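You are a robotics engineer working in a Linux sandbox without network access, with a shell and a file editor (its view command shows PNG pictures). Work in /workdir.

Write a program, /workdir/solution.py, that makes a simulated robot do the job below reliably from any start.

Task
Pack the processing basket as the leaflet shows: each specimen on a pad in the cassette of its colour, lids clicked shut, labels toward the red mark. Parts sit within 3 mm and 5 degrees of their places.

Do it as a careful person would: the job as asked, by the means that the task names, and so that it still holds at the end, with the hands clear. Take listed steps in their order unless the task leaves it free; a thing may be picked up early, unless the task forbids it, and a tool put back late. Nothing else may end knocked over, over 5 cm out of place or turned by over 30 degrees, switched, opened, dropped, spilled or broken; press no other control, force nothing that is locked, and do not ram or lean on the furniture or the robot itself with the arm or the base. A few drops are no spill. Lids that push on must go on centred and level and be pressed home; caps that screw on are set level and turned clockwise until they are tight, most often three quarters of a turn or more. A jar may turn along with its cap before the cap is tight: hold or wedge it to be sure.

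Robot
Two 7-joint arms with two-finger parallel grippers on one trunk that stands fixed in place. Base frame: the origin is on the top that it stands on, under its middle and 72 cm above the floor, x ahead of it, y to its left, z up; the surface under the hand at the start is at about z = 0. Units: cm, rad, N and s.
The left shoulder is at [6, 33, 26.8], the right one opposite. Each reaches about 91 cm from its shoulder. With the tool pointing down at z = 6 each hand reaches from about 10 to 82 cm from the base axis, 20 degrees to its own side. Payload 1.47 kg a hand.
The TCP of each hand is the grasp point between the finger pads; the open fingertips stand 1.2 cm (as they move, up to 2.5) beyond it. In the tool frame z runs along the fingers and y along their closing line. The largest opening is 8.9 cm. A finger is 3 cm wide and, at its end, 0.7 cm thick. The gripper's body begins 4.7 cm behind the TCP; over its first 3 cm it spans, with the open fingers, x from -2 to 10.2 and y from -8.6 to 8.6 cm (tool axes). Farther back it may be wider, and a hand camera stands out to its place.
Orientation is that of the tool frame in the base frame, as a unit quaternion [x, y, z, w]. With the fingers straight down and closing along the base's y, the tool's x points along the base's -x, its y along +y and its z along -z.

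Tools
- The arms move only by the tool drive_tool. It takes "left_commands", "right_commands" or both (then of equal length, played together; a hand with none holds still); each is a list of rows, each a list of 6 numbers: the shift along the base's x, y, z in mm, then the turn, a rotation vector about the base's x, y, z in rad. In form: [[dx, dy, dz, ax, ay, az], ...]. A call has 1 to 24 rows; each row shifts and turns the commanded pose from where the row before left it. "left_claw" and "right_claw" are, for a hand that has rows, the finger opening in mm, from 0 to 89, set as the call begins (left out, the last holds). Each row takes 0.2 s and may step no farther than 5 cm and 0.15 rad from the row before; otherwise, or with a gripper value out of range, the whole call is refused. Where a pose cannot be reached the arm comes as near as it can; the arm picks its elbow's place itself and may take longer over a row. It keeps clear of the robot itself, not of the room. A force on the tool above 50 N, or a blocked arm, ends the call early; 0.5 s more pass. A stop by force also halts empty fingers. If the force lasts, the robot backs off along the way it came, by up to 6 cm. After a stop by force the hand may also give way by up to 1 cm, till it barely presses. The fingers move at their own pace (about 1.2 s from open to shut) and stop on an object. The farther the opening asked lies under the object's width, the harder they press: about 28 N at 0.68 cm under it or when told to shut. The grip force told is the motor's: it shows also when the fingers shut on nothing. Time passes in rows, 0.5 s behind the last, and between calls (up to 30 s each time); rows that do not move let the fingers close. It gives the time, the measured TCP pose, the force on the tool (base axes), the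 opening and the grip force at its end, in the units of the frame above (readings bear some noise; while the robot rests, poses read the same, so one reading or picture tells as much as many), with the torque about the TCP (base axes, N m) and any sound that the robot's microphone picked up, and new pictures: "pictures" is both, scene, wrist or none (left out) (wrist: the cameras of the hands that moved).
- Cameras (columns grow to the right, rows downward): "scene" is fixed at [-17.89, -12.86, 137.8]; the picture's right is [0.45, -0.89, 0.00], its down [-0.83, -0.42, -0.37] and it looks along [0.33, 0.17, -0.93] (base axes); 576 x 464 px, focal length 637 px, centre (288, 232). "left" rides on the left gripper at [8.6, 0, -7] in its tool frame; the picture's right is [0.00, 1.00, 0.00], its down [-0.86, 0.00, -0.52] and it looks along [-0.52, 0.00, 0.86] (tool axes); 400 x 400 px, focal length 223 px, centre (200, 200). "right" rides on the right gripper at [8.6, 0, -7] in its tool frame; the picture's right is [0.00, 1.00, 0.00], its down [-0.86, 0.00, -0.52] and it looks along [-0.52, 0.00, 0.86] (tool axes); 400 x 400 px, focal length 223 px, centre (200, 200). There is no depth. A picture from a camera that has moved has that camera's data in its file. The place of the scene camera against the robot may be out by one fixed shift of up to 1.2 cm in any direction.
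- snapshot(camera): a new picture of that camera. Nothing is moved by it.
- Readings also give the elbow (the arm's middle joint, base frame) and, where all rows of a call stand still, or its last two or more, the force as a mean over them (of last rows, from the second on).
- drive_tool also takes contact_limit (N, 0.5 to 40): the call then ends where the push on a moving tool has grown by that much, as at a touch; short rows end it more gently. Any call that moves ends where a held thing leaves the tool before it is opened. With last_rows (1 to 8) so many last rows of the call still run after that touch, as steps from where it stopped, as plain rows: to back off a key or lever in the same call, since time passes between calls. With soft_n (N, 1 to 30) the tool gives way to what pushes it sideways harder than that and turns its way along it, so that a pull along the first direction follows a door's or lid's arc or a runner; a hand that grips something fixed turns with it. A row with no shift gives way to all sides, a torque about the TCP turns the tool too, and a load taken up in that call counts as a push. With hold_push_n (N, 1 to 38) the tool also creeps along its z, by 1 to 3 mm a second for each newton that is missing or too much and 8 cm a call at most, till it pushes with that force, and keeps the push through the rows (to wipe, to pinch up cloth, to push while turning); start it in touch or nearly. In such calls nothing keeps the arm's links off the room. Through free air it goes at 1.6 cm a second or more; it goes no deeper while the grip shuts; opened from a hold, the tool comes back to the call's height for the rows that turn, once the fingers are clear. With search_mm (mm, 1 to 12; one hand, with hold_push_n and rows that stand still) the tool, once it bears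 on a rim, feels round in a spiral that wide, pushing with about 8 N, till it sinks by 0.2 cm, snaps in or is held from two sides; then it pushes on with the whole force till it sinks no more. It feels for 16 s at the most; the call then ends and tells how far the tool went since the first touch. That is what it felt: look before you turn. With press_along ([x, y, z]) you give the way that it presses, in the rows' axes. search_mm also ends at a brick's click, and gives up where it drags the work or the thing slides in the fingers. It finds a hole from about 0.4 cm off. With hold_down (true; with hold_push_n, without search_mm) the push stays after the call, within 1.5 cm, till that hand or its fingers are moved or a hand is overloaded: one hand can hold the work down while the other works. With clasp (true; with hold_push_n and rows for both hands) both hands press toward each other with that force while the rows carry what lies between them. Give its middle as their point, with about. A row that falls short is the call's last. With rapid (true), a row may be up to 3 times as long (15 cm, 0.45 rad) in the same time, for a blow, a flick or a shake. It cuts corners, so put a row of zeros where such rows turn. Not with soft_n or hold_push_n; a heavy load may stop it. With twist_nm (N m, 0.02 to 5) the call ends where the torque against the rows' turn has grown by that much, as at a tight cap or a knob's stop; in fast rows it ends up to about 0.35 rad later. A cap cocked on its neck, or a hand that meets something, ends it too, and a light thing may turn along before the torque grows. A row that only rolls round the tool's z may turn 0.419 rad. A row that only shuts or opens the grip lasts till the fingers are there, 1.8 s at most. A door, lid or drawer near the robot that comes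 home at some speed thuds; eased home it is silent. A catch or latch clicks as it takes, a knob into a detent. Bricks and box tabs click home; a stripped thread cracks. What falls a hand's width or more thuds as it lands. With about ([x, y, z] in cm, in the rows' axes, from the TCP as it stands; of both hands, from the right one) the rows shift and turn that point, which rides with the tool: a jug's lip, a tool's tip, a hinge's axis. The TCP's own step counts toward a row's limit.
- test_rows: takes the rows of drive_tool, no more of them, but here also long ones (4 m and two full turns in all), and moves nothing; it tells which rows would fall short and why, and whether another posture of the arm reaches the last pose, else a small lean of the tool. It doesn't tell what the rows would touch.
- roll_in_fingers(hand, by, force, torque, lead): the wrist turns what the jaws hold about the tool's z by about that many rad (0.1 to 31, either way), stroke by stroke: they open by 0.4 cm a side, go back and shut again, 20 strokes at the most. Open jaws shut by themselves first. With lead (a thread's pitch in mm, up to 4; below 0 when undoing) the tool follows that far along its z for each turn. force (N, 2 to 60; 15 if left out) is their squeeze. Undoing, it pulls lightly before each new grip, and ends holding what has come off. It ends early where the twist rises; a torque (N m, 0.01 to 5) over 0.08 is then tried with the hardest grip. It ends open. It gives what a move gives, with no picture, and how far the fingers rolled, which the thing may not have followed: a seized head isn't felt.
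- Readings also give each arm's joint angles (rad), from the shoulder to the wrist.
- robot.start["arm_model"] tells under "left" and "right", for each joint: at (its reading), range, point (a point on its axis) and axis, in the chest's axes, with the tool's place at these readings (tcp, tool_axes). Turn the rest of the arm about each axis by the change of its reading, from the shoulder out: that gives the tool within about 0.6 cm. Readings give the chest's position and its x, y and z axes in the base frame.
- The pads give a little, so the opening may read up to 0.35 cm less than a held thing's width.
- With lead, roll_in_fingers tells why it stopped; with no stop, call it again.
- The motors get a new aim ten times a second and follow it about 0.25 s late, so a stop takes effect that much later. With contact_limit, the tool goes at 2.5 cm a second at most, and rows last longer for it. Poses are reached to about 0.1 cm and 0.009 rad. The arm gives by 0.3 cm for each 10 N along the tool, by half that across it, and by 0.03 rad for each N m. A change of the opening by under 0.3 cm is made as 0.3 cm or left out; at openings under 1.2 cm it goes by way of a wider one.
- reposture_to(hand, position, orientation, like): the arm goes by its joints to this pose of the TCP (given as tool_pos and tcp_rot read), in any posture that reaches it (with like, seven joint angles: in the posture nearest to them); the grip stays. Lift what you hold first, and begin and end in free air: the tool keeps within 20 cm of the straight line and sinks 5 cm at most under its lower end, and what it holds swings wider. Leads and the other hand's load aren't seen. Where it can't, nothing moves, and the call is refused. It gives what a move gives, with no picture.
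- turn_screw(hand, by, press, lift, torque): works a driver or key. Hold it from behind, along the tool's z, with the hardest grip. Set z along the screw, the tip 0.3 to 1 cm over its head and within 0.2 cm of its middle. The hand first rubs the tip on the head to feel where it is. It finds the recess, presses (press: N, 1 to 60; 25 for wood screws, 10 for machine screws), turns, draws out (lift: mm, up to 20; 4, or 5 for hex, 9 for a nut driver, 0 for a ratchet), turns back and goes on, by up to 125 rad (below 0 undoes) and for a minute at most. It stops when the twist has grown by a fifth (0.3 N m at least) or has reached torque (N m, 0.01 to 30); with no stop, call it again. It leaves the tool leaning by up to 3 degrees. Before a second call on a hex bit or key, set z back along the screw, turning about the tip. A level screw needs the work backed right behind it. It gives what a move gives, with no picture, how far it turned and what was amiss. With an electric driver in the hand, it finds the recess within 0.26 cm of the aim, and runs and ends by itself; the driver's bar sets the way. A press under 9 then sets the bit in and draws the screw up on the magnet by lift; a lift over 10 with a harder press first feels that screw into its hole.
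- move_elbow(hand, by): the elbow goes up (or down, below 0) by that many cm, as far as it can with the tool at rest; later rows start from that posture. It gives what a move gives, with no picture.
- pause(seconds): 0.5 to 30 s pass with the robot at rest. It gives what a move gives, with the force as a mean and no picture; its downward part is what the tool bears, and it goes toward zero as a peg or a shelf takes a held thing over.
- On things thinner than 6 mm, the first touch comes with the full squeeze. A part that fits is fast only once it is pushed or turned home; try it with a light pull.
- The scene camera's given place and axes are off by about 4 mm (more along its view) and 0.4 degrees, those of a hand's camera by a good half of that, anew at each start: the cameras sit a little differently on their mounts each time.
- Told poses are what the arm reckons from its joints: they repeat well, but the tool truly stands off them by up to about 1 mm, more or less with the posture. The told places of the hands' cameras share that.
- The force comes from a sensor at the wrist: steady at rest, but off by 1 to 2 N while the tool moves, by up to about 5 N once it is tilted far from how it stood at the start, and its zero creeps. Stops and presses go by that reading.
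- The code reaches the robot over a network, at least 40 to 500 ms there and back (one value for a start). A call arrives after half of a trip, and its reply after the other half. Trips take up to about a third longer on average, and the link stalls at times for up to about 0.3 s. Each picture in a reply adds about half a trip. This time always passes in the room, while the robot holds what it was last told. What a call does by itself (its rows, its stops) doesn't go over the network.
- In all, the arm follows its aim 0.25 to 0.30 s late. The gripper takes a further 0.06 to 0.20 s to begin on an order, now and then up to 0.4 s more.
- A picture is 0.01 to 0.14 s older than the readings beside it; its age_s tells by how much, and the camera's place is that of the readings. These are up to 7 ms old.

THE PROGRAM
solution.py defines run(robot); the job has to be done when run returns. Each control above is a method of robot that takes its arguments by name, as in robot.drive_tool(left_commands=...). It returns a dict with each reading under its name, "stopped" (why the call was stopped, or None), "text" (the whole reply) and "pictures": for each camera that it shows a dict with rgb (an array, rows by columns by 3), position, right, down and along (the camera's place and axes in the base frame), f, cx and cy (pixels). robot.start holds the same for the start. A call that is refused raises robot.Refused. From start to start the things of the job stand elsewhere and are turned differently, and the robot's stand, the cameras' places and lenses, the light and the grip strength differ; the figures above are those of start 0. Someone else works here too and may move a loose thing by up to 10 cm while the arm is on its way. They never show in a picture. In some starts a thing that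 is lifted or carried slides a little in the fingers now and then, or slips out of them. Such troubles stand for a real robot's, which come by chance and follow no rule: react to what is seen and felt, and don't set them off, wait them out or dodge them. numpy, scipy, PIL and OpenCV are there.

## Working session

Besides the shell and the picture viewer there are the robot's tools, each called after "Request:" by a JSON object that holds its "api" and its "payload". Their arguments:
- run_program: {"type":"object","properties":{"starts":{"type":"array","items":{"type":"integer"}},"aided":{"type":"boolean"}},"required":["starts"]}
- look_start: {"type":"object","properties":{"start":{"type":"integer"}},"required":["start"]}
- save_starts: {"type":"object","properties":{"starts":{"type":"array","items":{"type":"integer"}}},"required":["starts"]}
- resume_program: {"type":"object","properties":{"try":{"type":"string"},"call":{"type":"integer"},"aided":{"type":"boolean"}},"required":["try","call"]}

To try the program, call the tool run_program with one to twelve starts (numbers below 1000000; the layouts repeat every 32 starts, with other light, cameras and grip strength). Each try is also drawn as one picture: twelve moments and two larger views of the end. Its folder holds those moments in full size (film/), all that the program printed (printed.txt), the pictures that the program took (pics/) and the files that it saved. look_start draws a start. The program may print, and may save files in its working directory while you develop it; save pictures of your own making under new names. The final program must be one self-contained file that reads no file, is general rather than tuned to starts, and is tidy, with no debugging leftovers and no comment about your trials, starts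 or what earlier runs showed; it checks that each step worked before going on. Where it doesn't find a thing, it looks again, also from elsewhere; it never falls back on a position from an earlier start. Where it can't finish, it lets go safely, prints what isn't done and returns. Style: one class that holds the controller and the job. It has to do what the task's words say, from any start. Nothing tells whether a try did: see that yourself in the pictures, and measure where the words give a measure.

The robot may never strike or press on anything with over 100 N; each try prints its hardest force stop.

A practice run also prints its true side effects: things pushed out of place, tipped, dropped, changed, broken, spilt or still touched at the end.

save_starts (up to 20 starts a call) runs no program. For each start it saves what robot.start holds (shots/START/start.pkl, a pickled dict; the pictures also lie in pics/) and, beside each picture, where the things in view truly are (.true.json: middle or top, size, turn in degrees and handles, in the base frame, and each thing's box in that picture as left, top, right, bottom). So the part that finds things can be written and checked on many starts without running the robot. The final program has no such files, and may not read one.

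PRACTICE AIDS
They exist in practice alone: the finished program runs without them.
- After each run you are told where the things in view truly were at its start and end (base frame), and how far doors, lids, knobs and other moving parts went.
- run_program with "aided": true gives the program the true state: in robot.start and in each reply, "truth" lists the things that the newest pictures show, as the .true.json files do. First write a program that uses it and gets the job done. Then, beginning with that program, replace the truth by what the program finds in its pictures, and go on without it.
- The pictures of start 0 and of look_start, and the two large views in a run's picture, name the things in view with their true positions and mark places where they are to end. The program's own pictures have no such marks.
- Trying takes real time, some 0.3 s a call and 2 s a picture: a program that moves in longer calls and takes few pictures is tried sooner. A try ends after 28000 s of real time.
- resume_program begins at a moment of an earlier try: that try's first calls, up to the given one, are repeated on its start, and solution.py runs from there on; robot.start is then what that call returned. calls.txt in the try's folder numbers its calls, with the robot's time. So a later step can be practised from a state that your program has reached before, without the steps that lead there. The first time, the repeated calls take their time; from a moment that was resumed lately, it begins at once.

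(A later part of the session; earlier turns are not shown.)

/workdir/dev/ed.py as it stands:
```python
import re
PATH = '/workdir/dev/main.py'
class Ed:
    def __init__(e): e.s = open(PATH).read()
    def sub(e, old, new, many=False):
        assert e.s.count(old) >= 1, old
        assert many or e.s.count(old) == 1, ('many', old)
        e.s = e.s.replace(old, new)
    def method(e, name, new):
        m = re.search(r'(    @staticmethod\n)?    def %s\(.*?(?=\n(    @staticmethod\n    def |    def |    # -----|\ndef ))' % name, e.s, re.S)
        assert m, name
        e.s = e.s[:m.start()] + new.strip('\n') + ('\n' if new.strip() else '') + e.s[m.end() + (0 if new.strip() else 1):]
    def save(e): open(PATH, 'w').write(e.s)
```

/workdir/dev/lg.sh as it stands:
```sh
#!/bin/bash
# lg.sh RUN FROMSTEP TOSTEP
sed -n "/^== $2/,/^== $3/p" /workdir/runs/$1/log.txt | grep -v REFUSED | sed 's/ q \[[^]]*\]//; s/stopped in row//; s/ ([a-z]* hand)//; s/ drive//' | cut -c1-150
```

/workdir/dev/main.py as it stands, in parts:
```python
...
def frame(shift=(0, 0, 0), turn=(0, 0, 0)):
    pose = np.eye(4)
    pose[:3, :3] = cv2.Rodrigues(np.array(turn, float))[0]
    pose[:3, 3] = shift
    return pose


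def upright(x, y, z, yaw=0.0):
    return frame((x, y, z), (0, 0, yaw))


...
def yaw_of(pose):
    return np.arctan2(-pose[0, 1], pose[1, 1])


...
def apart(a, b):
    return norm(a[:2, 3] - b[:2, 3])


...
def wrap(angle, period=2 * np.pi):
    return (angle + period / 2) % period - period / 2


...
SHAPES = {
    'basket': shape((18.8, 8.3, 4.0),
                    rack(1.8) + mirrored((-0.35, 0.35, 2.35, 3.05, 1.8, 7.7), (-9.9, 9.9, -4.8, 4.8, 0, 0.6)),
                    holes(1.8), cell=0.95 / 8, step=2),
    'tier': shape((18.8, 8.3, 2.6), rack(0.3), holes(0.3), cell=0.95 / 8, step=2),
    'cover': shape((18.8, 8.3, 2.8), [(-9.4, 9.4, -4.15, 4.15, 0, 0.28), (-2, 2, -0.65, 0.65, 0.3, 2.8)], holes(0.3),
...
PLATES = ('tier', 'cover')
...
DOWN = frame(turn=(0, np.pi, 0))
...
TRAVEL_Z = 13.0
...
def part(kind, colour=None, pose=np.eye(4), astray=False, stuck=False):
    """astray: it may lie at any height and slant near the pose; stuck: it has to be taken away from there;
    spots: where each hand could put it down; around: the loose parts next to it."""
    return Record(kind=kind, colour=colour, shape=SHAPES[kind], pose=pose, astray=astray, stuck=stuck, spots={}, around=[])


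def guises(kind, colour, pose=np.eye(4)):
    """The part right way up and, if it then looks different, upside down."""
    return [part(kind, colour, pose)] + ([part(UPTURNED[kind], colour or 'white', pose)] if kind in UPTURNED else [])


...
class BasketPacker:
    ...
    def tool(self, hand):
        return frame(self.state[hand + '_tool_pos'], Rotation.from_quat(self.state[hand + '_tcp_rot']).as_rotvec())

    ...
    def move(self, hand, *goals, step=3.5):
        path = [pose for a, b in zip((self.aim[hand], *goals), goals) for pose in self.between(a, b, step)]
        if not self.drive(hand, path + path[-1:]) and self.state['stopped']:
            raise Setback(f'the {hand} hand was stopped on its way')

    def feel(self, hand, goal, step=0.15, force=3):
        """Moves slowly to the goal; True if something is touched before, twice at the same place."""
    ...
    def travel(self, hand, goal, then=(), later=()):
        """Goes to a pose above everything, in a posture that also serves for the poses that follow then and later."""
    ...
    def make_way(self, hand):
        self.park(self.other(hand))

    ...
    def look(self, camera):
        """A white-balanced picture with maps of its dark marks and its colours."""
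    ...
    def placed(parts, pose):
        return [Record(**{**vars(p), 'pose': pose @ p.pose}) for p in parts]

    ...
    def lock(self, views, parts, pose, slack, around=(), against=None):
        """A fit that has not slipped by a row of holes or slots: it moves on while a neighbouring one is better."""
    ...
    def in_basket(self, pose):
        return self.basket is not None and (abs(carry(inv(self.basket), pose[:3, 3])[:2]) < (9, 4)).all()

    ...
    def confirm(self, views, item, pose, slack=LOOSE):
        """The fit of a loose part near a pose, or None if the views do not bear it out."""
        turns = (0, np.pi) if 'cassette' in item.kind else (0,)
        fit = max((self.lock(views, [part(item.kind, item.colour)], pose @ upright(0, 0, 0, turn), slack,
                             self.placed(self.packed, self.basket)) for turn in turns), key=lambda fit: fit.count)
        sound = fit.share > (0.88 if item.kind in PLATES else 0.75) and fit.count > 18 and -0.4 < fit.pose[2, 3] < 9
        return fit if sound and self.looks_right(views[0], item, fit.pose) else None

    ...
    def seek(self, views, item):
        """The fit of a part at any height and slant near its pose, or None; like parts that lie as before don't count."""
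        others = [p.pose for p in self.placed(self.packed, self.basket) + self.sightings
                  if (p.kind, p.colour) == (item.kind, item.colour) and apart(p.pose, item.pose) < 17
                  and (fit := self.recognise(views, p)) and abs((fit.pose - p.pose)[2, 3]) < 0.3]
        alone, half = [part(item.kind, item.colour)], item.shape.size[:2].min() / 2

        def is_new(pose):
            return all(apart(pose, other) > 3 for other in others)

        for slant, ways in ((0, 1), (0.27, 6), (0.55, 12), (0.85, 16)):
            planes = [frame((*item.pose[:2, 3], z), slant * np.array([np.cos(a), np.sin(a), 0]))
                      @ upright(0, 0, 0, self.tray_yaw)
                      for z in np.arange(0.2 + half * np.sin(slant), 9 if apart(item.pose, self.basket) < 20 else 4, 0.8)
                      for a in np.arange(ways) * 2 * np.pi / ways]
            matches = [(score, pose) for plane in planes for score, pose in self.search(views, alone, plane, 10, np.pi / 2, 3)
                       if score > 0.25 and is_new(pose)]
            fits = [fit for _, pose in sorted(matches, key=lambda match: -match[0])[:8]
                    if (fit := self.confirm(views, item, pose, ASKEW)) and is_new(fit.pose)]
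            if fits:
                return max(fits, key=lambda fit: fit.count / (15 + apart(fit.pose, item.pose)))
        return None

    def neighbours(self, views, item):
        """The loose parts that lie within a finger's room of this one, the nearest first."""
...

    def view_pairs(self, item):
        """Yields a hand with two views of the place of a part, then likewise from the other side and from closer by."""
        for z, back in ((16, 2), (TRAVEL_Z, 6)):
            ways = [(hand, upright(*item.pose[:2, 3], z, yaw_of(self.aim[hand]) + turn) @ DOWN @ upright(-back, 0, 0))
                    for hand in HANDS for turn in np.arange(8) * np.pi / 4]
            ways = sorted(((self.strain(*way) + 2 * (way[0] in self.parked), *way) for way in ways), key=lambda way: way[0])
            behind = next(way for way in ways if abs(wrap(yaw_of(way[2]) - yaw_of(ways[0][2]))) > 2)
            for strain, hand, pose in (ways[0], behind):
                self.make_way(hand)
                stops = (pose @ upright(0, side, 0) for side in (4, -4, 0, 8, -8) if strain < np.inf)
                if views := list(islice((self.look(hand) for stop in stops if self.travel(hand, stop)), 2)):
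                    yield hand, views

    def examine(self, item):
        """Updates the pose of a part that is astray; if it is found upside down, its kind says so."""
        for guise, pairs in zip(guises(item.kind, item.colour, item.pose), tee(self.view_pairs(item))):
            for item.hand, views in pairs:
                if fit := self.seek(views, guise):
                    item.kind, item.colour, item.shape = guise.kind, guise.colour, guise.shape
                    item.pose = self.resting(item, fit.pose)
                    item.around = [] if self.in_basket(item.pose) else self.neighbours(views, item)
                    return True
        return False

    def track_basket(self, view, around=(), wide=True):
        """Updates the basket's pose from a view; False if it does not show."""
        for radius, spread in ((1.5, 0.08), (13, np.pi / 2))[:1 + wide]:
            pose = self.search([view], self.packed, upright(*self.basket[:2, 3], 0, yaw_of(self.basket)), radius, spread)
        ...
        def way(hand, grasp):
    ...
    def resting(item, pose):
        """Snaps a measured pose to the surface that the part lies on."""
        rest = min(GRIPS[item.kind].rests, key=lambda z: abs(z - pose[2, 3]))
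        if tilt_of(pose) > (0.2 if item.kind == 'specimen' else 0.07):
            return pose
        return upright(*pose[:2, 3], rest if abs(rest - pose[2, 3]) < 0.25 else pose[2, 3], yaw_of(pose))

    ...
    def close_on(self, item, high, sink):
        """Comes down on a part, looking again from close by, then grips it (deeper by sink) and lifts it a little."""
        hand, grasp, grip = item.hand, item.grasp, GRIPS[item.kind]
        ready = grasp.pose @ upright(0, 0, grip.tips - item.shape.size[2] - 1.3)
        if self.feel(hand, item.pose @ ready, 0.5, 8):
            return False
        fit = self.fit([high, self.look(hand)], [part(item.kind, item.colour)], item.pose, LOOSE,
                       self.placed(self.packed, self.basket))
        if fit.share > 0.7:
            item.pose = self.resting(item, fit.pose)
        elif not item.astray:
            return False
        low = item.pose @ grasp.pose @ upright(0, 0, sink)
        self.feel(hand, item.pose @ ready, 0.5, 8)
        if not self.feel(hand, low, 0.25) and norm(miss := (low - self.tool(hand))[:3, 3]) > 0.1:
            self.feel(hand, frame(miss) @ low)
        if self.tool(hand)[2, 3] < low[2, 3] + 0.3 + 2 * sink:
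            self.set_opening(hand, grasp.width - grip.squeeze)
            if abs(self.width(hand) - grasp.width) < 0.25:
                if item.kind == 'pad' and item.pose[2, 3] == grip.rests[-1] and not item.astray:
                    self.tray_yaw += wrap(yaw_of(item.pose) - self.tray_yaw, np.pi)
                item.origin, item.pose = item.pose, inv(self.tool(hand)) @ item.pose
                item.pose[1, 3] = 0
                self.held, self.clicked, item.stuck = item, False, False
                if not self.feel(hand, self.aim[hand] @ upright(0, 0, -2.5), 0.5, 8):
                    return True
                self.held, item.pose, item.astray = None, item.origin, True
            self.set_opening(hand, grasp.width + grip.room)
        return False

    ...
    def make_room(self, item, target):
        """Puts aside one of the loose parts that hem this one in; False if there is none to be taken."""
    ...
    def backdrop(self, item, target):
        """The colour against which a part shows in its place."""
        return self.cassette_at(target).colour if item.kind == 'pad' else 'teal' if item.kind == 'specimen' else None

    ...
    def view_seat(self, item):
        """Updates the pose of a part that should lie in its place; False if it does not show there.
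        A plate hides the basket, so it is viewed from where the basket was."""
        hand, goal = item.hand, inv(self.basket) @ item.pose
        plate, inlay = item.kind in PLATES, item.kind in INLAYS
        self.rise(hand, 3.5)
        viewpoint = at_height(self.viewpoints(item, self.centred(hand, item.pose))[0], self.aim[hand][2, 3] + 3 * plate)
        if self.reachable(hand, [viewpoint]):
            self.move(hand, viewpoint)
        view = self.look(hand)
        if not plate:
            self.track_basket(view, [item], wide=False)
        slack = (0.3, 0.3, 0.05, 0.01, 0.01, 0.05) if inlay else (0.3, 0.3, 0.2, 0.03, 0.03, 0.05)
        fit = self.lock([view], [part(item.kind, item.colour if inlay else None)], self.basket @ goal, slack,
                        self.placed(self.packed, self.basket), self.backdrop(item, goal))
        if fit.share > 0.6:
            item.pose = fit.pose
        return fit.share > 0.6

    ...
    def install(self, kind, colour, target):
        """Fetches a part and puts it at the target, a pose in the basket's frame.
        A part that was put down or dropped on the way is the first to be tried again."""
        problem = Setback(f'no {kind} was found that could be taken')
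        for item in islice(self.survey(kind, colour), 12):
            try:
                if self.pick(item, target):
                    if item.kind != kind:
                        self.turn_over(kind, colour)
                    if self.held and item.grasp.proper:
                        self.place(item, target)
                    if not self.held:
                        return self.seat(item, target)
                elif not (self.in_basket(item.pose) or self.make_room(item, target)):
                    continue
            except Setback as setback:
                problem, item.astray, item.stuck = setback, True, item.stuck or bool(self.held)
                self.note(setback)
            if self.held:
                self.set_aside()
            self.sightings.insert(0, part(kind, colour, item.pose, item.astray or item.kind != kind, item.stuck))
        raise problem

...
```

View /tmp/a.png

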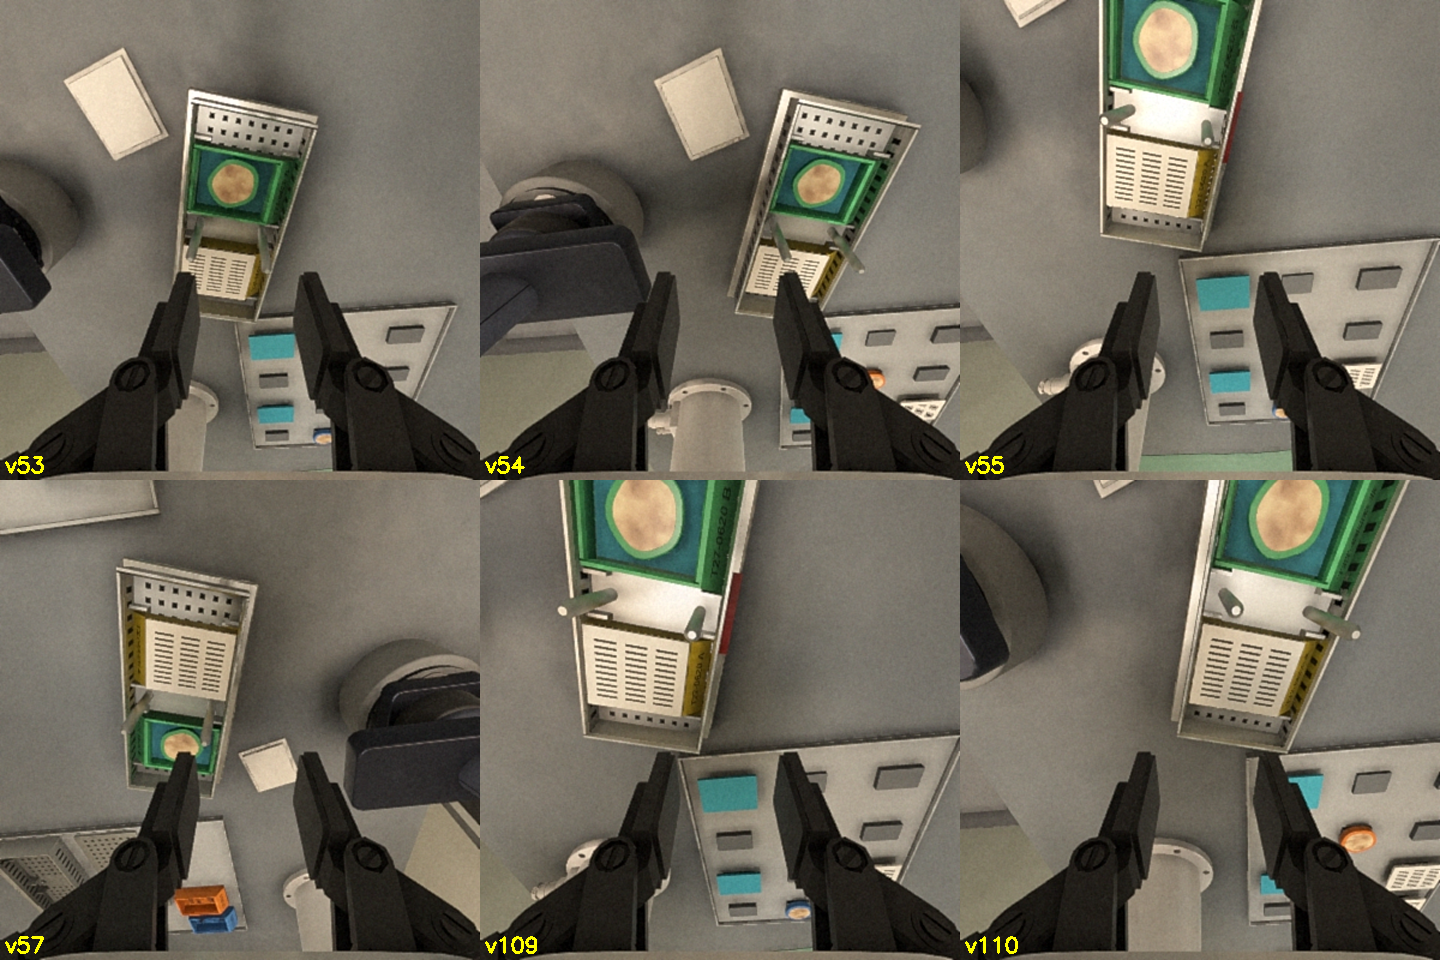

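```bash
cd /workdir; dev/lg.sh 030_start124 4:pad 5:spec | head -32
```

```text
== 4:pad teal #117 t=189.9 real=430
  #118 right t 192.2 [20.29, 3.28, 12.97] F [0.0, 0.0, -0.1] w 5.45 0.1   
  hover #121 4:pad right (0, 0) cost 0.0 [21.42 -40.83 13.00 y179.7 t0.0] [-1.3 -0.4  0.6  2.7 -2.8 -0.8  2.2] 18s
  v28 inspect 4:pad True [21.30 -40.88 1.10 y-90.9 t0.0] err [0.   0.02 0.  ] yaw 0.1 tilt 0 (44/44)
  v29 both [21.30 -40.89 1.08 y-90.9 t0.8] err [-0.    0.01 -0.02] yaw 0.1 tilt 0 (88/88)
  #127 right t 209.8 [21.33, -40.84, 3.65] F [0.0, -0.1, 0.5] w 4.39 18.5   
  #132 repos right t 219.7 [31.83, -23.26, 13.12] F [-0.2, 0.5, 0.4] w 3.91 0.0  stopped: the held thing left the tool 
* SETBACK #133 v30 4:pad the pad left the fingers
  v31 both [21.72 -16.85 1.19 y-91.4 t2.3] err [0.02 0.05 0.09] yaw -0.4 tilt 0 (22/22)
  v31 both [21.58 -24.85 1.17 y-91.0 t2.4] err [-0.02  0.04  0.07] yaw 0.0 tilt 0 (73/73)
  v30 detect pad teal 9.7 ['[33.40 -29.15 1.10 y-12.9 t0.0]', '[21.64 -25.04 1.10 y-66.9 t0.0]']
  v31 both [33.40 -29.16 1.18 y-8.8 t16.7] err [ 0.05  0.03 -0.13] yaw 1.2 tilt 160 (88/88)
  v31 both [21.58 -24.85 1.18 y-90.9 t2.4] err [-0.02  0.04  0.08] yaw 0.1 tilt 0 (73/73)
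  v30 detect specimen yellow 8.9 ['[29.15 -32.89 0.90 y-90.9 t0.0]']
  v31 both [29.24 -33.01 1.00 y-90.9 t0.3] err [ 0.04 -0.01  0.05] yaw 0.1 tilt 0 (52/52)
  v30 detect specimen green 8.9 []
  v30 detect lid None 10.1 ['[37.67 -25.12 1.10 y-90.9 t0.0]', '[37.45 -33.11 1.10 y-90.9 t0.0]']
  v31 both [37.64 -25.12 1.13 y-91.2 t0.3] err [-0.16 -7.92  0.03] yaw -0.2 tilt 0 (120/120)
  v31 both [37.63 -25.52 1.13 y-91.1 t0.4] err [-0.17 -8.32  0.03] yaw -0.1 tilt 0 (108/120)
  v31 both [37.64 -24.72 1.13 y-91.1 t0.3] err [-0.15 -7.52  0.03] yaw -0.1 tilt 0 (108/120)
  v31 both [37.87 -25.13 1.11 y-91.1 t0.2] err [ 0.07 -7.93  0.01] yaw -0.1 tilt 0 (61/120)
  v31 both [37.13 -25.12 1.13 y-91.2 t0.8] err [-0.66 -7.92  0.03] yaw -0.2 tilt 0 (62/120)
  v31 both [37.51 -33.11 1.09 y-90.9 t0.1] err [ -0.29 -15.91  -0.01] yaw 0.1 tilt 0 (108/109)
  v31 both [37.50 -33.52 1.09 y-90.8 t0.2] err [ -0.3  -16.32  -0.01] yaw 0.2 tilt 0 (99/111)
  v31 both [37.51 -32.71 1.10 y-90.9 t0.1] err [ -0.29 -15.51  -0.  ] yaw 0.1 tilt 0 (97/106)
  v31 both [37.92 -33.14 1.07 y-90.9 t0.4] err [  0.12 -15.94  -0.03] yaw 0.1 tilt 0 (54/105)
  v31 both [37.25 -33.12 1.06 y-90.9 t0.2] err [ -0.55 -15.92  -0.04] yaw 0.1 tilt 0 (57/112)
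  v30 detect tier None 16.4 []
  v30 detect cassette blue 10.75 []
  v30 detect cassette orange 10.75 []
  v30 detect specimen blue 8.9 []
  v30 detect specimen orange 8.9 ['[29.47 -25.09 0.90 y-90.9 t0.0]']
```

```bash
cd /workdir; dev/lg.sh 030_start124 4:pad 5:spec | grep -v -E "both|detect" | sed -n 8,26p
```

```text
*   around [('lid', '[37.51 -33.11 1.09 y-90.9 t0.1]'), ('lid', '[37.64 -25.12 1.13 y-91.2 t0.3]'), ('specimen', '[29.24 -33.01 1.00 y-90.9 t0.3]'), (
*   v31 examine 4:pad [31.86 -23.26 10.57 y102.0 t0.0] -> [33.40 -29.15 1.20 y-8.4 t18.7]  err [ 0.04  0.04 -0.11] yaw 1.6 tilt 160 31s
*   v32 spots 4:pad right 8 ['[40.09 -7.81 0.00 y-90.9 t0.0]'] 10s
  #144 right t 246.2 [46.15, -20.59, 23.97] F [-0.4, -0.1, 0.3] w 5.4 0.0   
*   hover #147 4:pad right (0, 0) cost 4.5 [29.21 -27.94 14.65 y-100.1 t18.9] [ 0.3 -1.1  0.2  3.1 -0.2  0.9 -0.9] 21s
  #152 right t 259.2 [32.41, -29.64, 3.72] F [-2.8, -1.0, 6.0] w 5.45 0.9   7: TOUCH 
  #153 right t 260.3 [32.39, -29.64, 3.68] F [-4.2, -1.2, 8.5] w 5.47 1.7   1: TOUCH 
  #154 right t 262.0 [32.03, -29.58, 3.58] F [-7.8, -1.2, 16.2] w 4.44 15.0   1: the force on the tool passed its limit at 64 N (the readings are from
  #162 right t 278.1 [39.72, -8.08, 2.76] F [-0.4, -0.9, 1.5] w 4.44 14.9   8: TOUCH 
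  #163 right t 279.3 [39.72, -8.07, 2.77] F [-0.5, -0.8, 1.1] w 4.44 14.6   2: TOUCH 
  #164 right t 280.7 [39.72, -8.07, 2.76] F [-0.3, -0.4, 0.6] w 5.11 0.2   
*   set aside #165 4:pad [40.15 -7.91 -0.02 y-90.6 t0.2] 
  #167 right t 285.4 [41.72, -8.72, 13.95] F [0.0, -0.4, 0.4] w 5.4 0.1   
  hover #170 4:pad right (0, 0) cost 0.0 [40.19 -7.88 13.02 y-0.6 t0.2] [ 0.5 -0.   0.1  2.4 -0.   0.8 -2.5] 17s
  v35 inspect 4:pad True [40.26 -7.94 0.00 y-86.9 t0.0] err [0.06 0.06 0.  ] yaw 0.1 tilt 180 (44/44)
  #177 right t 302.3 [40.29, -8.0, 2.5] F [-0.2, -0.6, 0.8] w 4.37 17.7   
  v37 hold 4:pad [0.08 0.00 0.17 y0.1 t0.4] err [-0.06  0.04 -0.19] yaw -0.4 tilt 180 (28/28)
  v37 basket True [24.54 -0.83 0.02 y-91.1 t0.2] err [ 0.04 -0.01 -0.03] yaw -0.1 tilt 0 (101/101)
  v38 hold 4:pad [0.14 -0.00 0.17 y0.1 t1.5] err [-0.02  0.01 -0.13] yaw -0.3 tilt 179 (28/28)
```

```bash
cd /workdir/dev; grep -n "> 17\]" main.py; grep -n "BENCH" main.py; ls e2*.py 2>/dev/null; cat > e20.py <<'EOF'
from ed import Ed
e=Ed()
# B
e.sub('''        if not self.feel(hand, low, 0.25) and norm(miss := (low - self.tool(hand))[:3, 3]) > 0.1:
            self.feel(hand, frame(miss) @ low)
        if self.tool(hand)[2, 3] < low[2, 3] + 0.3 + 2 * sink:
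''','''        touched = self.feel(hand, low, 0.25)
        if not touched and norm(miss := (low - self.tool(hand))[:3, 3]) > 0.1:
            touched = self.feel(hand, frame(miss) @ low)
        if self.tool(hand)[2, 3] < low[2, 3] + 0.3 + 2 * sink:
            if touched:  # the fingertips swing forward as they close
                self.move(hand, self.aim[hand] @ upright(0, 0, -0.12 - 0.4 * abs(low[2, 1])))
''')
# C
e.sub('''    """astray: it may lie at any height and slant near the pose; stuck: it has to be taken away from there;
    spots: where each hand could put it down; around: the loose parts next to it."""
    return Record(kind=kind, colour=colour, shape=SHAPES[kind], pose=pose, astray=astray, stuck=stuck, spots={}, around=[])
''','''    """astray: it may lie at any height and slant near the pose; stuck: it has to be taken away from there;
    lost: it was not found there; spots: where each hand could put it down; around: the loose parts next to it."""
    return Record(kind=kind, colour=colour, shape=SHAPES[kind], pose=pose, astray=astray, stuck=stuck, lost=False,
                  spots={}, around=[])
''')
e.sub('''        sound = fit.share > (0.88 if item.kind in PLATES else 0.75) and fit.count > 18 and -0.4 < fit.pose[2, 3] < 9
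''','''        lowest = 1.4 if self.in_basket(fit.pose) else -0.4
        sound = fit.share > (0.88 if item.kind in PLATES else 0.75) and fit.count > 18 and lowest < fit.pose[2, 3] < 9
''')
e.sub('''        others = [p.pose for p in self.placed(self.packed, self.basket) + self.sightings
                  if (p.kind, p.colour) == (item.kind, item.colour) and apart(p.pose, item.pose) < 17
''','''        packed = self.placed(self.packed, self.basket)
        others = [p.pose for p in packed + self.sightings
                  if (p.kind, p.colour) == (item.kind, item.colour) and apart(p.pose, item.pose) < 17
''')
e.sub('''            return all(apart(pose, other) > 3 for other in others)
''','''            return all(apart(pose, other) > 3 for other in others) \\
                and all(apart(pose, p.pose) > 1 or (pose - p.pose)[2, 3] > 0.3 for p in packed if p.kind == item.kind)
''')
e.method('view_pairs', '''
    def view_pairs(self, item, z, back):
        """Yields a hand with two views of the place of a part, then likewise from the other side."""
        ways = [(hand, upright(*item.pose[:2, 3], z, yaw_of(self.aim[hand]) + turn) @ DOWN @ upright(-back, 0, 0))
                for hand in HANDS for turn in np.arange(8) * np.pi / 4]
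        ways = sorted(((self.strain(*way) + 2 * (way[0] in self.parked), *way) for way in ways), key=lambda way: way[0])
        behind = next(way for way in ways if abs(wrap(yaw_of(way[2]) - yaw_of(ways[0][2]))) > 2)
        for strain, hand, pose in (ways[0], behind):
            self.make_way(hand)
            stops = (pose @ upright(0, side, 0) for side in (4, -4, 0, 8, -8) if strain < np.inf)
            if views := list(islice((self.look(hand) for stop in stops if self.travel(hand, stop)), 2)):
                yield hand, views
''')
e.method('examine', '''
    def examine(self, item):
        """Updates the pose of a part that is astray; if it is found upside down, its kind says so."""
        for z, back in ((16, 2), (TRAVEL_Z, 6)):
            for guise, pairs in zip(guises(item.kind, item.colour, item.pose), tee(self.view_pairs(item, z, back))):
                for item.hand, views in pairs:
                    if fit := self.seek(views, guise):
                        item.kind, item.colour, item.shape = guise.kind, guise.colour, guise.shape
                        item.pose = self.resting(item, fit.pose)
                        item.around = [] if self.in_basket(item.pose) else self.neighbours(views, item)
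                        return True
        item.lost = True
        return False
''')
e.sub('''                elif not (self.in_basket(item.pose) or self.make_room(item, target)):''',
      '''                elif item.lost or not (self.in_basket(item.pose) or self.make_room(item, target)):''')
# D
e.sub('''        fit = self.lock([view], [part(item.kind, item.colour if inlay else None)], self.basket @ goal, slack,
                        self.placed(self.packed, self.basket), self.backdrop(item, goal))
''','''        locate = self.fit if plate else self.lock
        fit = locate([view], [part(item.kind, item.colour if inlay else None)], self.basket @ goal, slack,
                     self.placed(self.packed, self.basket), self.backdrop(item, goal))
''')
e.save()
EOF
python3 e20.py; python3 lint.py; cat bias.py | head -30; python3 bias.py 030 | head -40
```

```text
1128:                          if 22 < self.polar(hand, pose)[0] < 56 and apart(pose, self.basket) > 17]
188:BENCH = ((-31, 35), (-65, 43))  # the part of the table that is worked on: x and y about the middle between the trays
1109:        ground = carry(self.bench, np.dstack(np.meshgrid(*(np.arange(*ends, 1 / 3) for ends in BENCH), 0.2)))
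e2.py
never called __init__
unknown attrs set()
unused top []
long lines [826, 1249] lines 1467
import sys; sys.path.insert(0,'/workdir/dev')
from off import *
import re, collections, os
np.set_printoptions(precision=3,suppress=True)
R=collections.defaultdict(list); Z=collections.defaultdict(list)
for run in sorted(os.listdir('/workdir/runs')):
    if run[:3] not in sys.argv[1:]: continue
    V=views(run); step='0'; last=''
    for l in open('/workdir/runs/%s/log.txt'%run):
        if l.startswith('=='): step=l.split()[1]
        m=re.search(r'v(\d+) seat \S+ True \[\S+ \S+ (\S+)',l)
        if m: Z[step].append(float(m[2]))
        m=re.search(r'v(\d+) basket True \[(\S+) (\S+) .*err \[(.*?)\]',l)
        if m:
            d=V[int(m[1])]; e=np.array(m[4].split(),float)[:2]; u=np.array([float(m[2]),float(m[3])])-np.array(d['pic']['position'])[:2]; n=norm(u); u/=n
            if norm(e)<0.5: R[int(step.split(':')[0]),step,d['held'] is not None].append(np.r_[e@u,u[0]*e[1]-u[1]*e[0],e,n,d['pic']['position'][2],d['hand']=='left'])
for k,v in sorted(R.items()):
    a=np.array(v); print(k[1:],len(a),'along/across',a[:,:2].mean(0),a[:,:2].std(0),'xy',a[:,2:4].mean(0),a[:,2:4].std(0),a[:,4:].mean(0).round(1))
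print({k:round(float(np.median(v)),2) for k,v in Z.items()})
('0', False) 96 along/across [0.088 0.024] [0.168 0.139] xy [-0.003  0.023] [0.167 0.166] [ 8.6 20.   0.5]
('1:cassette', False) 12 along/across [ 0.019 -0.013] [0.066 0.054] xy [-0.003  0.006] [0.068 0.055] [ 5.4 20.1  1. ]
('1:cassette', True) 12 along/across [ 0.017 -0.006] [0.07  0.053] xy [-0.003  0.005] [0.072 0.053] [ 5.4 20.   1. ]
('2:cassette', False) 12 along/across [0.006 0.006] [0.067 0.052] xy [0.    0.021] [0.067 0.048] [ 5.4 20.1  0.9]
('2:cassette', True) 12 along/across [-0.012  0.011] [0.065 0.047] xy [0.002 0.013] [0.062 0.051] [ 5.4 20.   0.9]
('3:pad', False) 12 along/across [ 0.029 -0.015] [0.082 0.051] xy [-0.025  0.034] [0.082 0.042] [ 5.5 20.1  0.1]
('3:pad', True) 12 along/across [ 0.021 -0.012] [0.073 0.049] xy [-0.021  0.035] [0.07  0.041] [ 5.7 20.   0.1]
('4:pad', False) 12 along/across [-0.003  0.022] [0.075 0.047] xy [-0.027  0.03 ] [0.073 0.038] [ 5.3 20.1  0.2]
('4:pad', True) 12 along/across [0.009 0.015] [0.073 0.042] xy [-0.02   0.029] [0.068 0.039] [ 5.4 20.   0.2]
('5:specimen', False) 13 along/across [ 0.019 -0.01 ] [0.069 0.046] xy [-0.026  0.031] [0.065 0.039] [ 5.4 20.4  0.1]
('5:specimen', True) 12 along/across [ 0.021 -0.013] [0.071 0.047] xy [-0.023  0.034] [0.07  0.035] [ 5.5 20.   0.1]
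('6:specimen', False) 12 along/across [-0.025 -0.001] [0.073 0.058] xy [-0.012  0.031] [0.071 0.056] [ 5.3 20.   0.2]
('6:specimen', True) 12 along/across [-0.022 -0.002] [0.058 0.055] xy [-0.011  0.023] [0.062 0.049] [ 5.3 20.   0.2]
('7:lid', False) 12 along/across [ 0.018 -0.015] [0.075 0.049] xy [-0.02   0.044] [0.065 0.045] [ 5.5 20.   0.2]
('7:lid', True) 12 along/across [ 0.019 -0.014] [0.077 0.046] xy [-0.02   0.045] [0.064 0.046] [ 5.4 20.   0.2]
('8:lid', False) 12 along/across [-0.026  0.021] [0.061 0.059] xy [-0.031  0.025] [0.069 0.043] [ 5.5 20.   0.2]
('8:lid', True) 12 along/across [-0.029  0.014] [0.062 0.058] xy [-0.024  0.027] [0.071 0.043] [ 5.5 20.   0.2]
('9:tier', True) 12 along/across [ 0.001 -0.001] [0.078 0.056] xy [0.    0.037] [0.073 0.049] [13.2 22.1  1. ]
('10:cassette', False) 12 along/across [ 0.024 -0.029] [0.059 0.064] xy [0.019 0.008] [0.072 0.059] [ 5.4 19.9  1. ]
('10:cassette', True) 12 along/across [ 0.029 -0.034] [0.056 0.066] xy [0.007 0.023] [0.078 0.054] [ 5.5 20.1  1. ]
('11:cassette', False) 12 along/across [-0.005 -0.005] [0.057 0.074] xy [0.04  0.007] [0.067 0.051] [ 5.8 19.9  1. ]
('11:cassette', True) 12 along/across [-0.012 -0.001] [0.065 0.067] xy [0.033 0.023] [0.071 0.047] [ 5.5 20.1  1. ]
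('12:pad', False) 12 along/across [ 0.035 -0.005] [0.068 0.083] xy [0.01  0.026] [0.094 0.057] [ 5.4 20.9  0.2]
('12:pad', True) 12 along/across [ 0.025 -0.   ] [0.064 0.075] xy [0.003 0.02 ] [0.082 0.058] [ 5.4 20.9  0.2]
('13:pad', False) 12 along/across [-0.023  0.012] [0.069 0.077] xy [0.028 0.046] [0.076 0.053] [ 5.4 21.   0.2]
('13:pad', True) 12 along/across [-0.     0.021] [0.064 0.073] xy [0.027 0.037] [0.065 0.061] [ 5.5 20.9  0.2]
('14:specimen', False) 15 along/across [ 0.006 -0.034] [0.077 0.075] xy [0.023 0.041] [0.082 0.062] [ 5.3 21.   0.1]
('14:specimen', True) 12 along/across [ 0.012 -0.035] [0.056 0.074] xy [0.01  0.037] [0.073 0.056] [ 5.6 21.   0.1]
('15:specimen', False) 13 along/across [-0.008 -0.003] [0.084 0.072] xy [0.009 0.045] [0.076 0.067] [ 5.5 21.   0.1]
('15:specimen', True) 12 along/across [-0.006  0.009] [0.072 0.069] xy [0.016 0.033] [0.068 0.064] [ 5.6 20.9  0.1]
('16:lid', False) 12 along/across [ 0.004 -0.002] [0.073 0.07 ] xy [0.01  0.046] [0.075 0.05 ] [ 5.5 20.8  0.1]
('16:lid', True) 12 along/across [ 0.006 -0.002] [0.076 0.074] xy [0.01  0.047] [0.079 0.051] [ 5.5 20.8  0.1]
('17:lid', False) 12 along/across [-0.033 -0.002] [0.079 0.077] xy [0.028 0.069] [0.077 0.042] [ 5.5 20.8  0.1]
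('17:lid', True) 12 along/across [-0.03  -0.004] [0.079 0.072] xy [0.027 0.068] [0.067 0.049] [ 5.4 20.8  0.1]
('18:cover', True) 11 along/across [ 0.001 -0.024] [0.092 0.089] xy [0.054 0.075] [0.068 0.063] [13.2 22.8  1. ]
{'1:cassette': 0.1, '2:cassette': 0.03, '3:pad': 0.02, '4:pad': 0.0, '5:specimen': 0.0, '6:specimen': 0.0, '7:lid': 0.09, '8:lid': 0.11, '9:tier': 0.08, '10:cassette': 0.1, '11:cassette': 0.04, '12:pad': -0.01, '13:pad': 0.04, '14:specimen': 0.0, '15:specimen': 0.0, '16:lid': 0.08, '17:lid': 0.1, '18:cover': -0.03}
```

```bash
cd /workdir; cat dev/main.py dev/debug.py > solution.py; python3 -c "import ast;ast.parse(open('solution.py').read())"; df -h /workdir | tail -1; du -sh runs
```

```text
/dev/vda        252G  5.6G   76G   7% /
4.0G	runs
```

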